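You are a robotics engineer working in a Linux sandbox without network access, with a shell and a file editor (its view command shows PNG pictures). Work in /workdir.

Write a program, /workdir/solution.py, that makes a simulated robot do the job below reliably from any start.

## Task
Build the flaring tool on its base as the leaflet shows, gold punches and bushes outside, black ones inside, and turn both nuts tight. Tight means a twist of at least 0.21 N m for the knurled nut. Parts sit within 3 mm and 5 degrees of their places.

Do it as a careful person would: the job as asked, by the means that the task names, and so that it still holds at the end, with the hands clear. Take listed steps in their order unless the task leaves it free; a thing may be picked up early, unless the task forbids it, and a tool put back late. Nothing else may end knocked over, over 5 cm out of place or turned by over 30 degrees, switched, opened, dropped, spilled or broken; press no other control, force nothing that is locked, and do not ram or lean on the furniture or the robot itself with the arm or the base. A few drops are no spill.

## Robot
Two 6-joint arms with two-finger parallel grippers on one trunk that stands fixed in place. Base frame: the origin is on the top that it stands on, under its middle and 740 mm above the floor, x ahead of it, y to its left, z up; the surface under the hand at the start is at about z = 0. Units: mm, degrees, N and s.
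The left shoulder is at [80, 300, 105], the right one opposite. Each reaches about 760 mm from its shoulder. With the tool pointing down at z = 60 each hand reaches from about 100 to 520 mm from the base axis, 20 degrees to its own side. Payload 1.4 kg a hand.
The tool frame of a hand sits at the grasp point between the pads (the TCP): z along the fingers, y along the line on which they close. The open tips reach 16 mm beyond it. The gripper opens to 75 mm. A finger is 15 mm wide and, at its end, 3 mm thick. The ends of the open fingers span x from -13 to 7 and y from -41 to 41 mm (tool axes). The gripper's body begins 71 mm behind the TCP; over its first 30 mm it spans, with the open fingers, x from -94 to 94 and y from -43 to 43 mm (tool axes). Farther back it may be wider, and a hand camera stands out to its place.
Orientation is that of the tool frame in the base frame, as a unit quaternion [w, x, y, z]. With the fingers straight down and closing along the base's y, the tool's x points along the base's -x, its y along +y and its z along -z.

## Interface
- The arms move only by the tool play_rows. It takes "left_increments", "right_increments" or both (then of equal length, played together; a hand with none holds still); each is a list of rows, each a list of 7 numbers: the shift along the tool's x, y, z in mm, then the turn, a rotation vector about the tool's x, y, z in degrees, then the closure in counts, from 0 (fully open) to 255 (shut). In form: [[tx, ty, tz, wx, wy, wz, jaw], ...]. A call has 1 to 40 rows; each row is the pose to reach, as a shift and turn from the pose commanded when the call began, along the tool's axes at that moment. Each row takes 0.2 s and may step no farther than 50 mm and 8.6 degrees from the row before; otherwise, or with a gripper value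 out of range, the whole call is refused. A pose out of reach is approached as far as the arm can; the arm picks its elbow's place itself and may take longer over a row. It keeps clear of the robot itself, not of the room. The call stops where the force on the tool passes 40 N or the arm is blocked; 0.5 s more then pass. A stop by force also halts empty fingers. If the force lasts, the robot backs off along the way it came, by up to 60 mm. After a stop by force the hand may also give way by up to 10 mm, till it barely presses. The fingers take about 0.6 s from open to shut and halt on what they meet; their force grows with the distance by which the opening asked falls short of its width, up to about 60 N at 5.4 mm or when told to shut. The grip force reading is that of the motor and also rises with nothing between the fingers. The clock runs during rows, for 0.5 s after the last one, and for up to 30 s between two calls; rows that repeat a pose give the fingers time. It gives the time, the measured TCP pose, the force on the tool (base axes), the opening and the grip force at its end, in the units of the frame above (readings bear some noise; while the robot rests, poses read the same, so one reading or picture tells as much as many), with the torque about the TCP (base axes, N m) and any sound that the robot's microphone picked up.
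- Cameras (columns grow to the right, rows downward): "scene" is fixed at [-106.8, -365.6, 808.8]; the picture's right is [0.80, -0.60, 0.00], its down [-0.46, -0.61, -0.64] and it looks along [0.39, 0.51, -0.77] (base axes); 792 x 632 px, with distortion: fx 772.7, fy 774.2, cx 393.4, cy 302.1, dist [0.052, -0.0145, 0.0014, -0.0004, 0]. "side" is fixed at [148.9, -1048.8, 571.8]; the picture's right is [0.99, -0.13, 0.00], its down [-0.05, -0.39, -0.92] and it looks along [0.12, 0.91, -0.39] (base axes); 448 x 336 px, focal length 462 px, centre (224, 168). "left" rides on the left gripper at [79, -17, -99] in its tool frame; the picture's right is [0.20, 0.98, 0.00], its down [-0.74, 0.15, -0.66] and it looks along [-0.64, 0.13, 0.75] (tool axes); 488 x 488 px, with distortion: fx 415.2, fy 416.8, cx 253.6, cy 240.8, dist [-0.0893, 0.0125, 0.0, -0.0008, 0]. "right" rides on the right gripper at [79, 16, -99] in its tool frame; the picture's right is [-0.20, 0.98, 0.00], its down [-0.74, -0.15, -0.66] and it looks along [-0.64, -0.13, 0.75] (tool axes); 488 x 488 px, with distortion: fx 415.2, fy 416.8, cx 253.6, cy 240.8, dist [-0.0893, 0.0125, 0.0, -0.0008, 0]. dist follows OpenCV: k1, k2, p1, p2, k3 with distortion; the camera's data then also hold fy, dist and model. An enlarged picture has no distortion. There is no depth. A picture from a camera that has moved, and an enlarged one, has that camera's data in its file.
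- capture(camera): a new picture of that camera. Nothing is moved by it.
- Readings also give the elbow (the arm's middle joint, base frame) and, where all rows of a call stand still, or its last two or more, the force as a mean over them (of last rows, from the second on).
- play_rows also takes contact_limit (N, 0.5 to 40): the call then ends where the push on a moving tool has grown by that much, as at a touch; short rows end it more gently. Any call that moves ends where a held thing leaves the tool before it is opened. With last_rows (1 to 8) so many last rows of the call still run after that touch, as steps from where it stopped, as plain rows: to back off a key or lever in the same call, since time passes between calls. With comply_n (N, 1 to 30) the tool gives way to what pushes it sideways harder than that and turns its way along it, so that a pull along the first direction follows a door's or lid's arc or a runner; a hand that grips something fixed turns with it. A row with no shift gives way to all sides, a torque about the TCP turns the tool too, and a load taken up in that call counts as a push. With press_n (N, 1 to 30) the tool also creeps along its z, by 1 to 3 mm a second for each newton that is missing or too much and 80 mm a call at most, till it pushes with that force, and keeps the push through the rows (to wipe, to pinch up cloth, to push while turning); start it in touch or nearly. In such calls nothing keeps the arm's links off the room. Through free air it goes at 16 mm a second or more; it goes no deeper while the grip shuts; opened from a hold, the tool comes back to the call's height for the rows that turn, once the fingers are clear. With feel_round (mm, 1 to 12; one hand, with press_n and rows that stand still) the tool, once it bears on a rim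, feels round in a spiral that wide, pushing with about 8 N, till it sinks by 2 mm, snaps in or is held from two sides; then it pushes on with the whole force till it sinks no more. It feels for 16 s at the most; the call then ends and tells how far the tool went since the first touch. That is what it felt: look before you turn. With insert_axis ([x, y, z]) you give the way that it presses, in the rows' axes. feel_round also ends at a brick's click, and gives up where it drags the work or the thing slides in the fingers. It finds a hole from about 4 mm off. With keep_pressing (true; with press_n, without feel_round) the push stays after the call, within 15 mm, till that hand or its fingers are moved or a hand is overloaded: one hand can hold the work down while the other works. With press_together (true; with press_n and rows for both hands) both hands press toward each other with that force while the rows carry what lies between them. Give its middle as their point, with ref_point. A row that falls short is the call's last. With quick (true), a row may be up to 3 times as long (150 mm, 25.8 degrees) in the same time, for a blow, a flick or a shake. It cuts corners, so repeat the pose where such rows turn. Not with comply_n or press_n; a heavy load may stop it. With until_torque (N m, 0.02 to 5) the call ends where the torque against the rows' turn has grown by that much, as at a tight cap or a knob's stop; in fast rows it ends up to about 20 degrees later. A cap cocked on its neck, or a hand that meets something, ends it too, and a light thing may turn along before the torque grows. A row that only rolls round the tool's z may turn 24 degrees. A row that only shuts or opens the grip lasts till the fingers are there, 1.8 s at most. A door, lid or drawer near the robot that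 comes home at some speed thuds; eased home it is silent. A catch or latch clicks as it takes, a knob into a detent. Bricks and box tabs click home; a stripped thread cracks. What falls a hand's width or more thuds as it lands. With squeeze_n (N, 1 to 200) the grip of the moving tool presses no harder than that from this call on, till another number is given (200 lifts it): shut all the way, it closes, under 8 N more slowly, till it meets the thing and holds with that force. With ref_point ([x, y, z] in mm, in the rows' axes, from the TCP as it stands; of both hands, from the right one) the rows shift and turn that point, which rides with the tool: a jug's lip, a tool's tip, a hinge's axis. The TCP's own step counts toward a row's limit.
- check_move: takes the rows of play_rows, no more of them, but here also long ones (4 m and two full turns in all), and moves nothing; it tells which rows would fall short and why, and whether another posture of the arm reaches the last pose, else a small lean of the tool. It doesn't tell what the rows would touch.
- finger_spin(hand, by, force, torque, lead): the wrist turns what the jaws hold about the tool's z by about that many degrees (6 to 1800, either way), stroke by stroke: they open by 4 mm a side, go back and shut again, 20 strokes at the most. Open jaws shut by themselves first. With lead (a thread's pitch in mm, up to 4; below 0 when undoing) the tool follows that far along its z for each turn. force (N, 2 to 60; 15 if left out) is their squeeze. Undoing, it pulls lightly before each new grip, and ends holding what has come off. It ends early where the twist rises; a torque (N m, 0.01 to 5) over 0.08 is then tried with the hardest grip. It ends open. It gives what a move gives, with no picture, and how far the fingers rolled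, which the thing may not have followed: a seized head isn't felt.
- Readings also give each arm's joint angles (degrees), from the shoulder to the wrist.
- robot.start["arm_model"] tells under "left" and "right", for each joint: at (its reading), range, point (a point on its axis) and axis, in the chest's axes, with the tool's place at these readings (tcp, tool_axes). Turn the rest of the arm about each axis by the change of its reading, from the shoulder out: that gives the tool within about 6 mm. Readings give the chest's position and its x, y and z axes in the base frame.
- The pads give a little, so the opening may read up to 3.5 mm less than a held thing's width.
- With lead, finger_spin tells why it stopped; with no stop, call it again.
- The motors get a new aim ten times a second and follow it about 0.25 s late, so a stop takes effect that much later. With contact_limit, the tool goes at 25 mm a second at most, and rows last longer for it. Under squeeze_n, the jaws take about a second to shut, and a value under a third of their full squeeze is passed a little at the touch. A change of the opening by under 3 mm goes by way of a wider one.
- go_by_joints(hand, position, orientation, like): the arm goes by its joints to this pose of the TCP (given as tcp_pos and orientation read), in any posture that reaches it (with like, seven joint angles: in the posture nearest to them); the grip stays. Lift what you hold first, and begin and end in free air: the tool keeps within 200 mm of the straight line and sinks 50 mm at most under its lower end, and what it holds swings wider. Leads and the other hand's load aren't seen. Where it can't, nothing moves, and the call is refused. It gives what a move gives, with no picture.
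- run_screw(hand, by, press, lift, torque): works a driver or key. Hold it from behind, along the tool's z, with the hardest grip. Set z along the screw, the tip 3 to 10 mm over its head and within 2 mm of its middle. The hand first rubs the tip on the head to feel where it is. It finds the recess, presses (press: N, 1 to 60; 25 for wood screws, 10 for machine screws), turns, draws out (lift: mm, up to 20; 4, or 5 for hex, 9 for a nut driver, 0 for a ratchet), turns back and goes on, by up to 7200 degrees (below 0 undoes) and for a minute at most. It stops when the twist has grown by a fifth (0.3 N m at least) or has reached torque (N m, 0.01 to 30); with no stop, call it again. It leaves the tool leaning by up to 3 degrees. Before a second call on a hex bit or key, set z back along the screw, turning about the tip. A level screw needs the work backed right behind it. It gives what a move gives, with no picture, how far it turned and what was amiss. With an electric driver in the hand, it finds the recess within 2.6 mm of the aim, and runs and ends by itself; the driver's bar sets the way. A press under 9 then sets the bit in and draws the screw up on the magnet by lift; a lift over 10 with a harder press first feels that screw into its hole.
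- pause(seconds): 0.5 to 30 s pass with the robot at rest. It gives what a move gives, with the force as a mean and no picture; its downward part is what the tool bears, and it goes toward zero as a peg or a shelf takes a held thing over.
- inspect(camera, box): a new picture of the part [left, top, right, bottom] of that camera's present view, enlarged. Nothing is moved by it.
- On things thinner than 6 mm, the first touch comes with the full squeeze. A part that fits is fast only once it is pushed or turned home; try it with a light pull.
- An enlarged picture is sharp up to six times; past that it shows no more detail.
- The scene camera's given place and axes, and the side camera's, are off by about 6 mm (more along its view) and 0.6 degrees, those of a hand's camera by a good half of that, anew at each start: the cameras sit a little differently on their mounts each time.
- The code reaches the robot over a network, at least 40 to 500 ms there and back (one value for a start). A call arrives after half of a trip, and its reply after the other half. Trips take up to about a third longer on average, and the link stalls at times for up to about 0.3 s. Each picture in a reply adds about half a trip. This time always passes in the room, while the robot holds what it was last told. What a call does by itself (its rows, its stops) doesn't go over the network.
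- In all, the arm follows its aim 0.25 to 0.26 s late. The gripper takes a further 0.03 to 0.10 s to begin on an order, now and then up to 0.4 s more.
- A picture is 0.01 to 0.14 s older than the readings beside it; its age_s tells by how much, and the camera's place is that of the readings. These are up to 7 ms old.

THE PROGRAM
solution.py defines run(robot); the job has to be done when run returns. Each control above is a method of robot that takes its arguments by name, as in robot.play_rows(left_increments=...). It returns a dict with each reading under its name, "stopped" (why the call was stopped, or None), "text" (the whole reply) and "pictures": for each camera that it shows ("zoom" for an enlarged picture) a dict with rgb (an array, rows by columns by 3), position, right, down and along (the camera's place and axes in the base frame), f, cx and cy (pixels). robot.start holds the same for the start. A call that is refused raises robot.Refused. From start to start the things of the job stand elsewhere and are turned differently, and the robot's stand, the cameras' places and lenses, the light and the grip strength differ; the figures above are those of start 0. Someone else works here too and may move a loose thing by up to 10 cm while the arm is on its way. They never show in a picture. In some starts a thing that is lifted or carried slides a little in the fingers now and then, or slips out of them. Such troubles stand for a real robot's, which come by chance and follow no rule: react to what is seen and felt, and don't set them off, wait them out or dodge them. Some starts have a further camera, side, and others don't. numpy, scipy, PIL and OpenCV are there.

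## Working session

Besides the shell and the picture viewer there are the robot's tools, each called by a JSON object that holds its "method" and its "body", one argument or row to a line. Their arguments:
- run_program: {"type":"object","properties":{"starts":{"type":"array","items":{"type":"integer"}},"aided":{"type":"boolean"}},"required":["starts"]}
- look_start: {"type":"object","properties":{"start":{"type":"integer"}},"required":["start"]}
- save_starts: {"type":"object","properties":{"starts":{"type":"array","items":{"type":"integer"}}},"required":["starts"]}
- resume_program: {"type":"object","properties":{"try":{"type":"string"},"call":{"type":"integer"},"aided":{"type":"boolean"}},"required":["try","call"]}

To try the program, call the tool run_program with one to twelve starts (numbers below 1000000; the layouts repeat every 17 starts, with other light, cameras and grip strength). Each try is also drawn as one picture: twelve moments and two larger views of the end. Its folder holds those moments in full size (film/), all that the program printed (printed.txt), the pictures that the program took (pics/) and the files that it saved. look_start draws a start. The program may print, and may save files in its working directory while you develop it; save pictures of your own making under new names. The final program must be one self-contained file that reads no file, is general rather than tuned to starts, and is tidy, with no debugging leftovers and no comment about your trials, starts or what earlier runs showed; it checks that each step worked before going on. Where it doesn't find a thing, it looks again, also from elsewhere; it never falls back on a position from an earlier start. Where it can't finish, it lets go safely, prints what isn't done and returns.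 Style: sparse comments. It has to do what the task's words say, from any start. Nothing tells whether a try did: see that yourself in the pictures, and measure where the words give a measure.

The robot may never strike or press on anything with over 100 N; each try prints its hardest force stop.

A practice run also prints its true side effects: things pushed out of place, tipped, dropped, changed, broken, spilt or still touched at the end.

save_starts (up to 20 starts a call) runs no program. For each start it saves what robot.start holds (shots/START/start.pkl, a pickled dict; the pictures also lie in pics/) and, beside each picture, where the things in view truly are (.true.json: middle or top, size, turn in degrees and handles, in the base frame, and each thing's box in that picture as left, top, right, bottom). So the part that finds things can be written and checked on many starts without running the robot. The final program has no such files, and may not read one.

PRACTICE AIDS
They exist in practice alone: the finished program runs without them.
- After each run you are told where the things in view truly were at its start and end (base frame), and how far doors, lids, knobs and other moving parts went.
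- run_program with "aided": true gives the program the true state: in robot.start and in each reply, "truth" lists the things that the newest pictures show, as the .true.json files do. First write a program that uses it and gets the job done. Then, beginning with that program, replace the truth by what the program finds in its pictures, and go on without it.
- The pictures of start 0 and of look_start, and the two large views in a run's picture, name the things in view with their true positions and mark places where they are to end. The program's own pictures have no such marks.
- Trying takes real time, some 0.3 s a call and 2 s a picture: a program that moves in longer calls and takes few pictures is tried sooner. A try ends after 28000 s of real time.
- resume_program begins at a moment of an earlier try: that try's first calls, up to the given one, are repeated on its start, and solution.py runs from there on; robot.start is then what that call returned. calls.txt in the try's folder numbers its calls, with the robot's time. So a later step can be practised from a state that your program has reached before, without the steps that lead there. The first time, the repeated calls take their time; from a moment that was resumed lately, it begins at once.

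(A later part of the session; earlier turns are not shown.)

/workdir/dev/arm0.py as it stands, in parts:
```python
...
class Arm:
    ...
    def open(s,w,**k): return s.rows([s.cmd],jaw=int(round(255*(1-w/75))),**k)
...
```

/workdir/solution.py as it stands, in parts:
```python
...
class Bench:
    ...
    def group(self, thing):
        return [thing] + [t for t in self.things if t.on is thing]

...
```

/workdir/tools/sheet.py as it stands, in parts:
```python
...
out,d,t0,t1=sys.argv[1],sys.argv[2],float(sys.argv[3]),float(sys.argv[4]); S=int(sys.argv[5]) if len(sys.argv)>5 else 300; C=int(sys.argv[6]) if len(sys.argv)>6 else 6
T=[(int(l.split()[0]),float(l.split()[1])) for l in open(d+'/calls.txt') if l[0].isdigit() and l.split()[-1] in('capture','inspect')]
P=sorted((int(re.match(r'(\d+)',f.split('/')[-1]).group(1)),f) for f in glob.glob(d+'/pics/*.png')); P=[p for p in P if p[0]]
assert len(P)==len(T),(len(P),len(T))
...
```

```bash
cd /workdir; python3 - <<'EOF'
import glob,cv2,re,numpy as np
def pics(d):
    T=[float(l.split()[1]) for l in open(d+'/calls.txt') if l[0].isdigit() and l.split()[-1] in('capture','inspect')]
    P=sorted((int(re.match(r'(\d+)',f.split('/')[-1]).group(1)),f) for f in glob.glob(d+'/pics/*.png')); P=[p for p in P if p[0]]
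    return [(t,f) for (n,f),t in zip(P,T)]
rows=[]
for d,t0 in (('041_start143',1514),('040_start138',1135),('041_start146',1063),('041_start142',881),('041_start151',1167),('040_start148',1134)):
    L=[(t,f) for t,f in pics('runs/'+d) if cv2.imread(f).shape[0]==cv2.imread(f).shape[1] ] if 0 else [(t,f) for t,f in pics('runs/'+d) if abs(t-t0)<80]
    sel=[x for x in L if x[0]<=t0+1][-3:]+[x for x in L if x[0]>t0+1][:4]; row=[]
    for t,f in sel:
        im=cv2.resize(cv2.imread(f),(250,250),interpolation=cv2.INTER_AREA); cv2.putText(im,'%s %ds'%(d[-3:],t),(3,18),0,0.6,(0,255,255),2); row.append(im)
    rows.append(np.hstack(row))
cv2.imwrite('viz/s41b.png',np.vstack(rows))
ims=[]
for d in sorted(glob.glob('runs/04[01]_start*')):
    L=[(t,f) for t,f in pics(d) if ('left' in f or 'right' in f) and t>380]
    def red(f):
        im=cv2.imread(f).astype(int); return ((im[...,2]>im[...,1]*1.8+15)&(im[...,2]>im[...,0]*1.6)).sum()
    r=[red(f) for t,f in L]
    k=next((i for i in range(25,len(L)-6) if min(r[i:i+6])>9000),len(L)//2)
    t,f=L[k-7]
    im=cv2.resize(cv2.imread(f),(400,400),interpolation=cv2.INTER_AREA); cv2.putText(im,'%s %ds'%(d[-3:],t),(3,18),0,0.6,(0,255,255),2); ims.append(im)
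cv2.imwrite('viz/b41.png',np.vstack([np.hstack(ims[k:k+4]) for k in range(0,16,4)]))
EOF
cmp solution.py old/built_040.py && cmp solution.py runs/041_start151/solution.py && echo same; grep -n -E "^\s*#|  # " solution.py; grep -n -i -E "trial|earlier run|debug|truth|open\(|np\.load|imwrite|start [0-9]" solution.py; head -30 solution.py; grep -n "print(" solution.py
```

```text
same
18:# ---------------------------------------------------------------- geometry (mm, degrees)
151:# ---------------------------------------------------------------- the parts
288:# ---------------------------------------------------------------- pictures and model fitting
504:# ---------------------------------------------------------------- the arms
510:# Sections of a finger: z, least x, thickness.
841:# ---------------------------------------------------------------- free moves and viewpoints
843:# The layer over the table in which parts may lie that have not been seen.
907:# ---------------------------------------------------------------- calibration
992:# ---------------------------------------------------------------- finding things
1252:# ---------------------------------------------------------------- choosing holds
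1362:# ---------------------------------------------------------------- what is known of the table
1507:# ---------------------------------------------------------------- the first look round
1723:# ---------------------------------------------------------------- planning the moves
1958:# ---------------------------------------------------------------- picking and placing
2299:# ---------------------------------------------------------------- the job
"""Builds the flaring tool with two arms.

The parts are found by laying their edge models on the pictures. Each arm is first calibrated against the base
and the parts block. Every part is then picked, measured in the fingers, fitted under the hand's camera and
checked in its place; at the end the nuts are turned down in turns until they stop.
"""

import copy
import functools
import itertools

import cv2
import numpy as np
from numpy.linalg import inv, norm
from scipy.spatial.transform import Rotation


# ---------------------------------------------------------------- geometry (mm, degrees)

def shift(x=0.0, y=0.0, z=0.0):
    x, y, z = np.broadcast_arrays(x, y, z)
    T = np.tile(np.eye(4), x.shape + (1, 1))
    T[..., 0, 3], T[..., 1, 3], T[..., 2, 3] = x, y, z
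    return T


def turn(axis, angle):
    a = np.radians(angle)
    i, j = (axis + 1) % 3, (axis + 2) % 3
    T = np.tile(np.eye(4), np.shape(a) + (1, 1))
2413:            print("Setback at %d s: %s" % (max(arm.reply["time_s"] for arm in bench.arms), trouble))
2426:            print("While leaving:", trouble)
2443:        print("Done: the tool is built and both nuts are tight.")
2446:        print("Not done (%s). Not fitted: %s. Nuts not tight: %d."
```

View /workdir/viz/s41b.png

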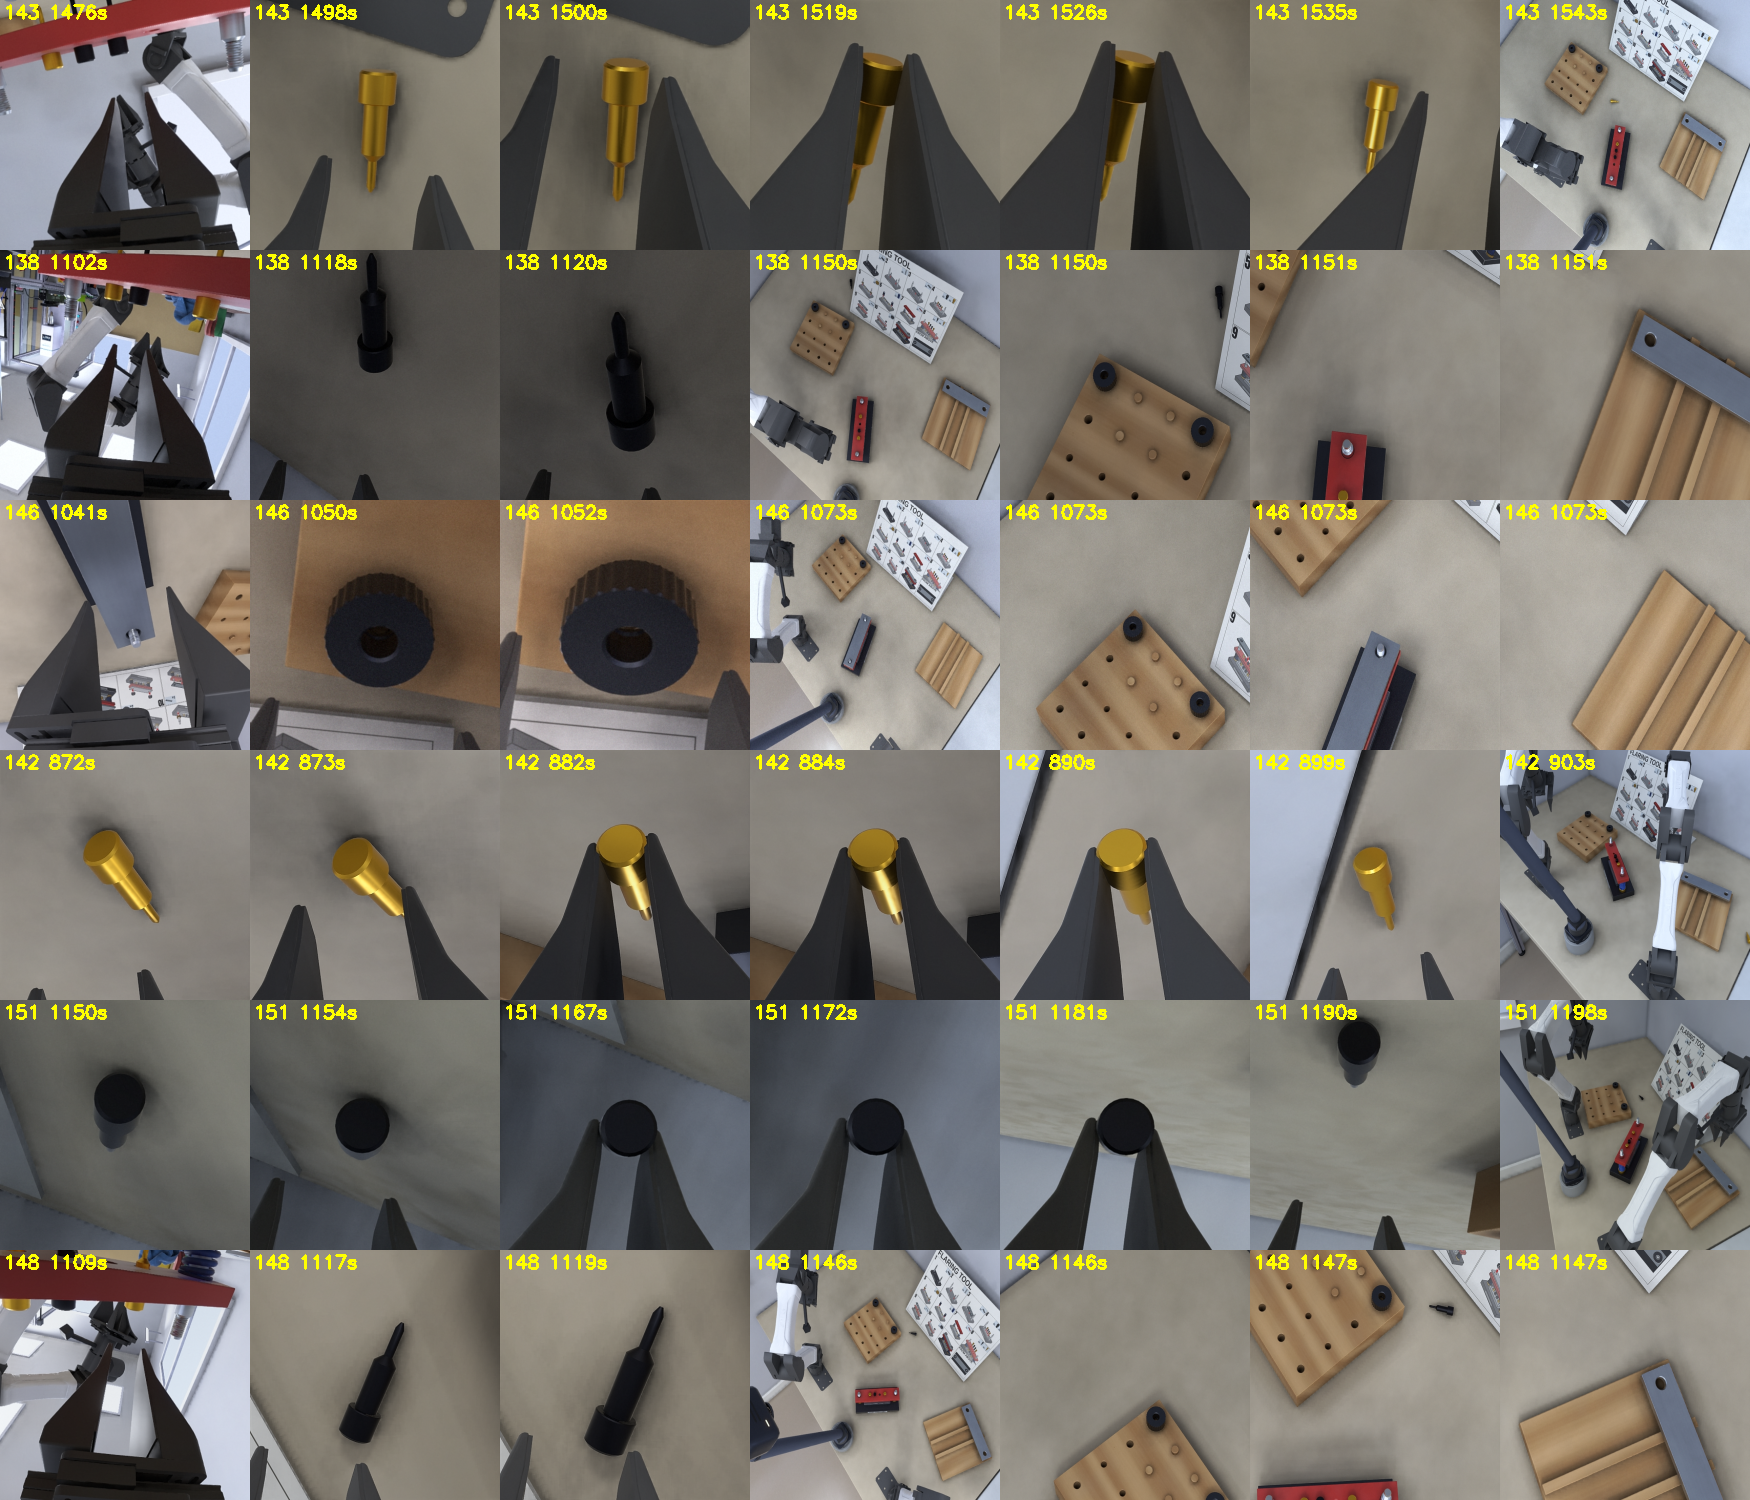

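View /workdir/viz/b41.png

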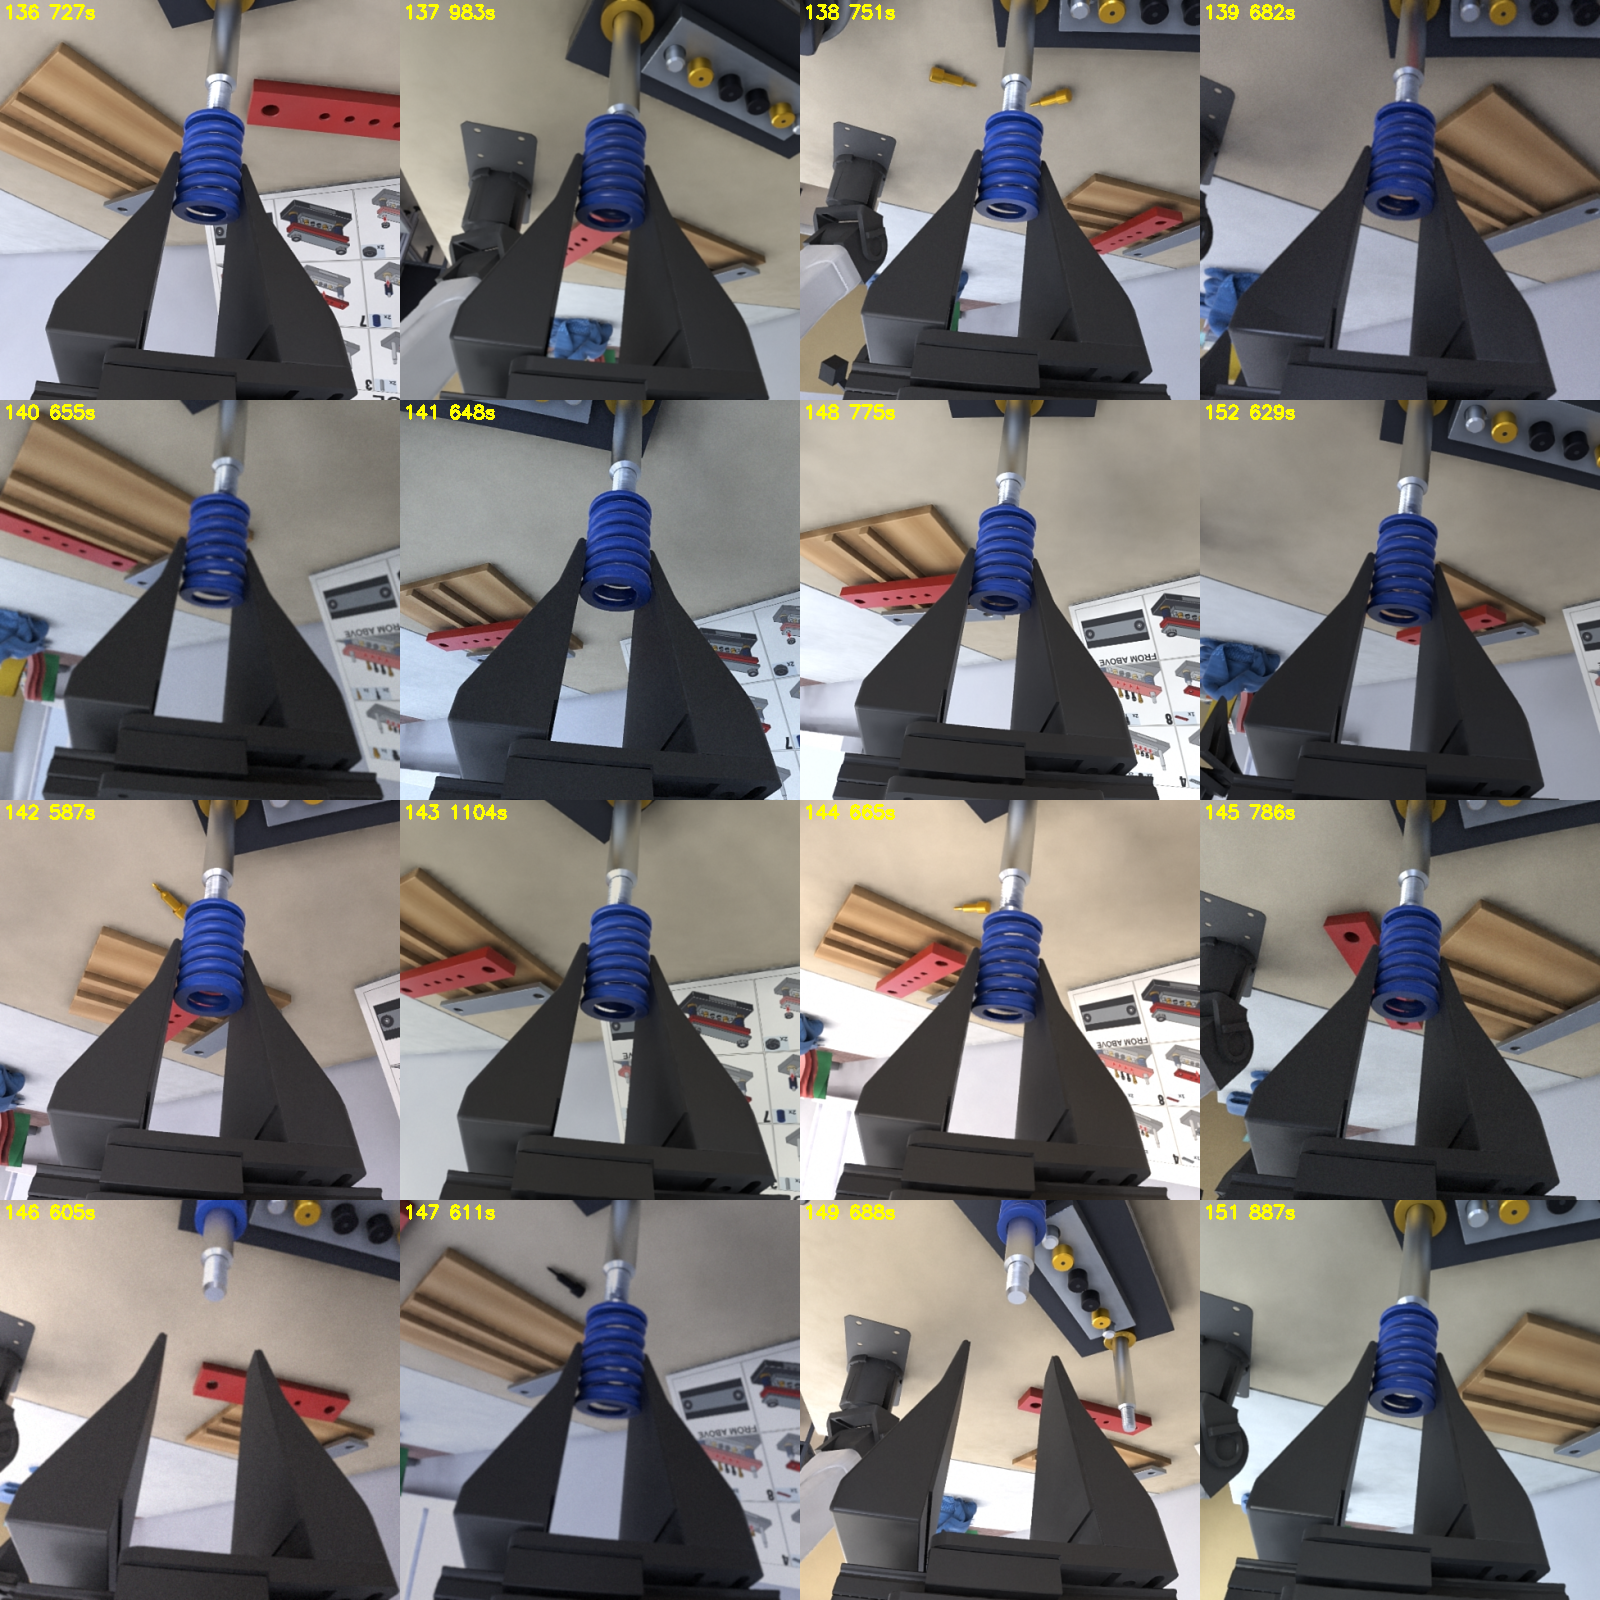

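```bash
cd /workdir; python3 - <<'EOF'
import glob,cv2,re,numpy as np
def pics(d):
    T=[float(l.split()[1]) for l in open(d+'/calls.txt') if l[0].isdigit() and l.split()[-1] in('capture','inspect')]
    P=sorted((int(re.match(r'(\d+)',f.split('/')[-1]).group(1)),f) for f in glob.glob(d+'/pics/*.png')); P=[p for p in P if p[0]]
    return [(t,f) for (n,f),t in zip(P,T)]
rows=[]
for d,t0 in (('040_start140',655),('041_start142',587),('041_start145',786),('041_start147',611),('040_start148',775)):
    L=[(t,f) for t,f in pics('runs/'+d) if t<t0 and ('left' in f or 'right' in f)]; row=[]
    for t,f in L[-20:-8:2]:
        im=cv2.resize(cv2.imread(f),(300,300),interpolation=cv2.INTER_AREA); cv2.putText(im,'%s %ds'%(d[-3:],t),(3,18),0,0.6,(0,255,255),2); row.append(im)
    rows.append(np.hstack(row))
cv2.imwrite('viz/b41b.png',np.vstack(rows))
EOF
```

```text
(no output)
```

View /workdir/viz/b41b.png

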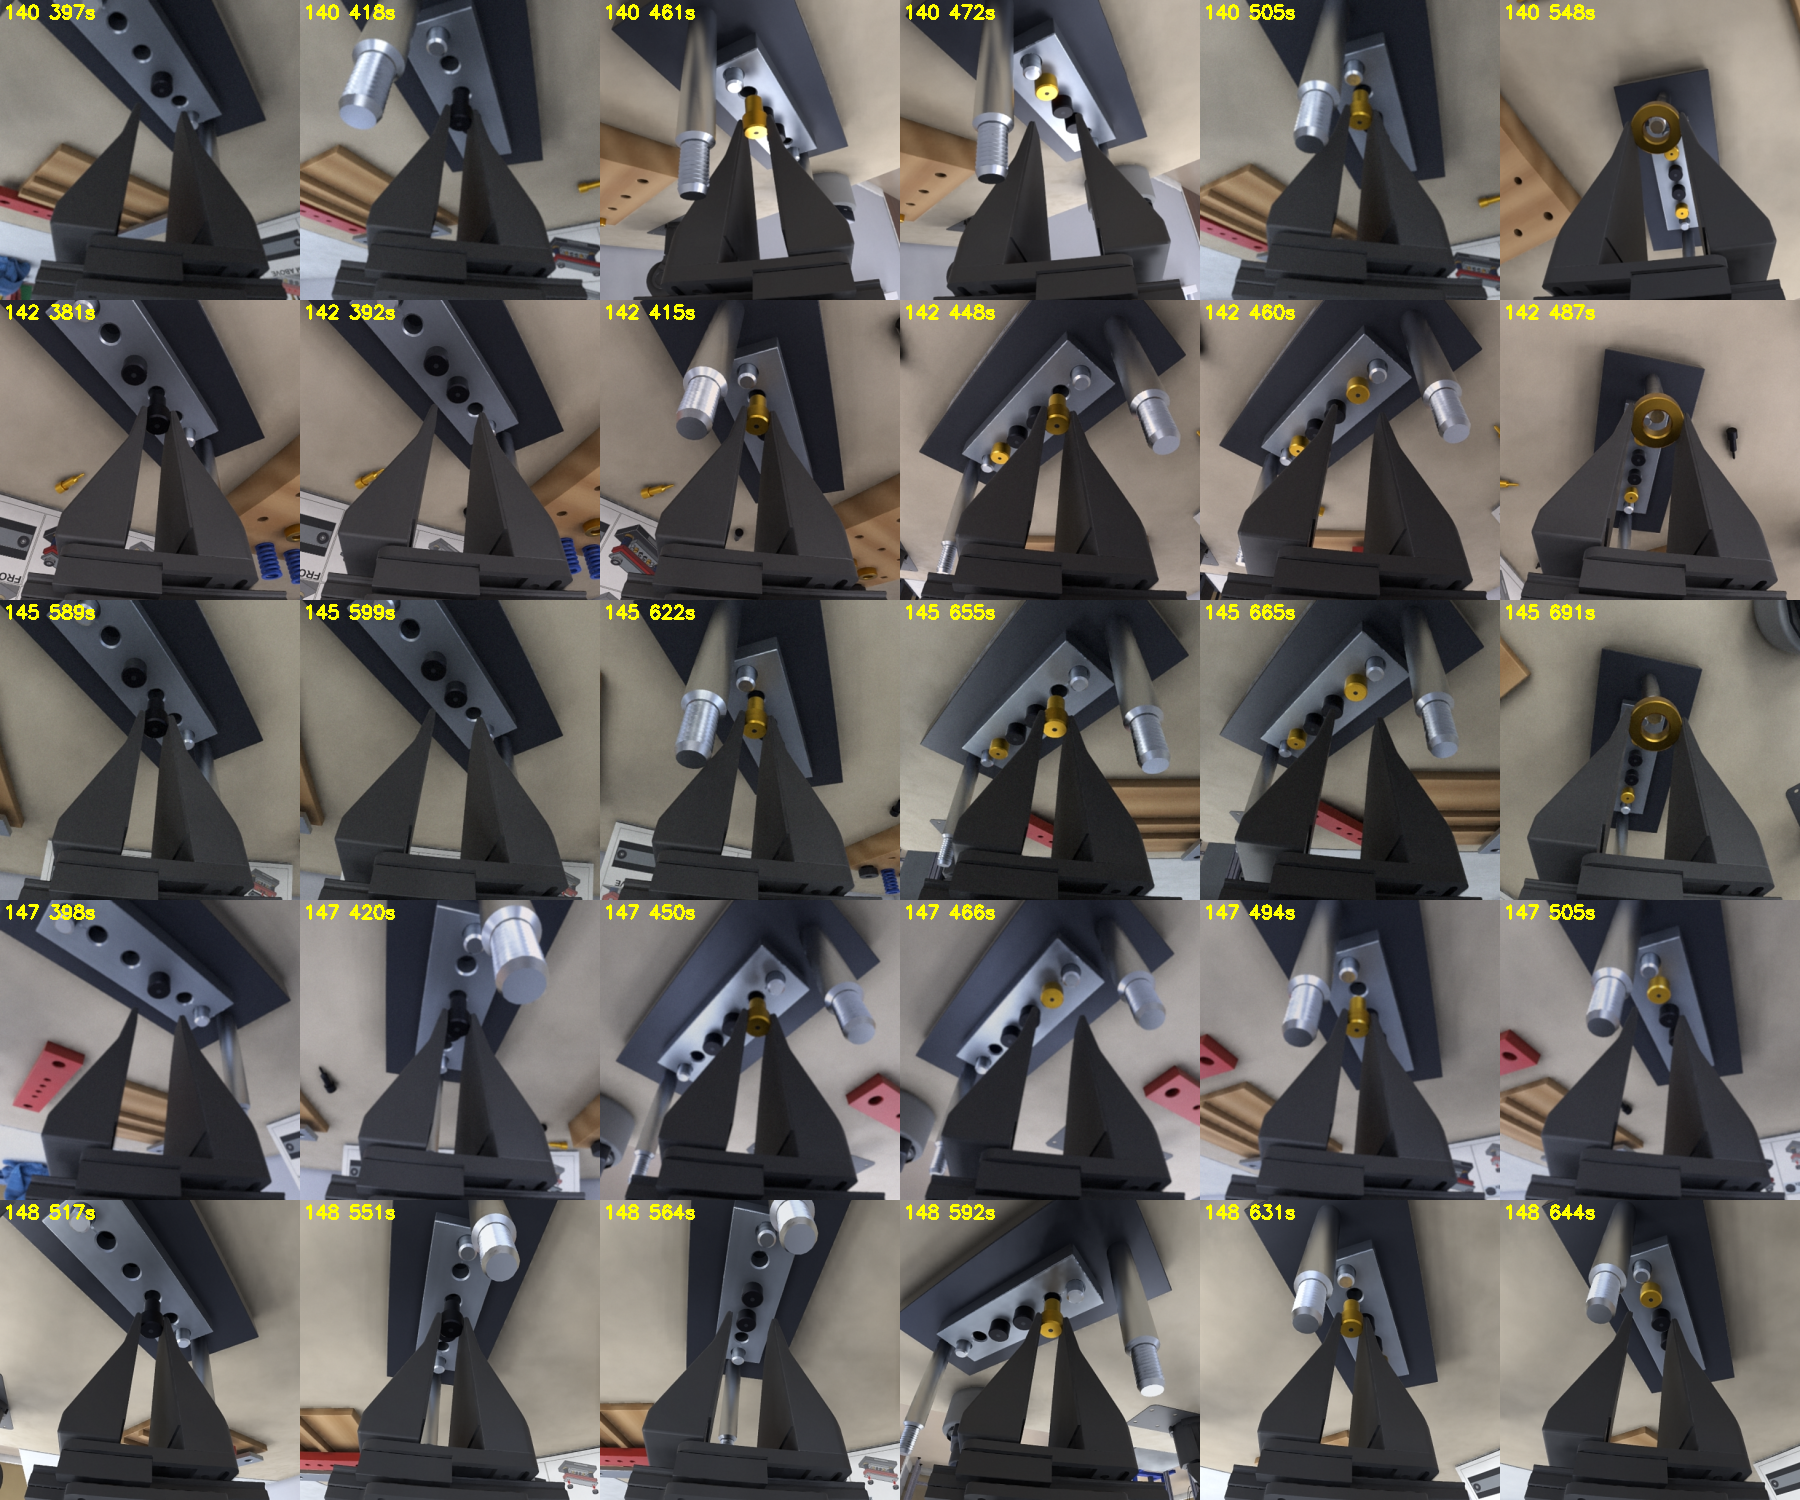

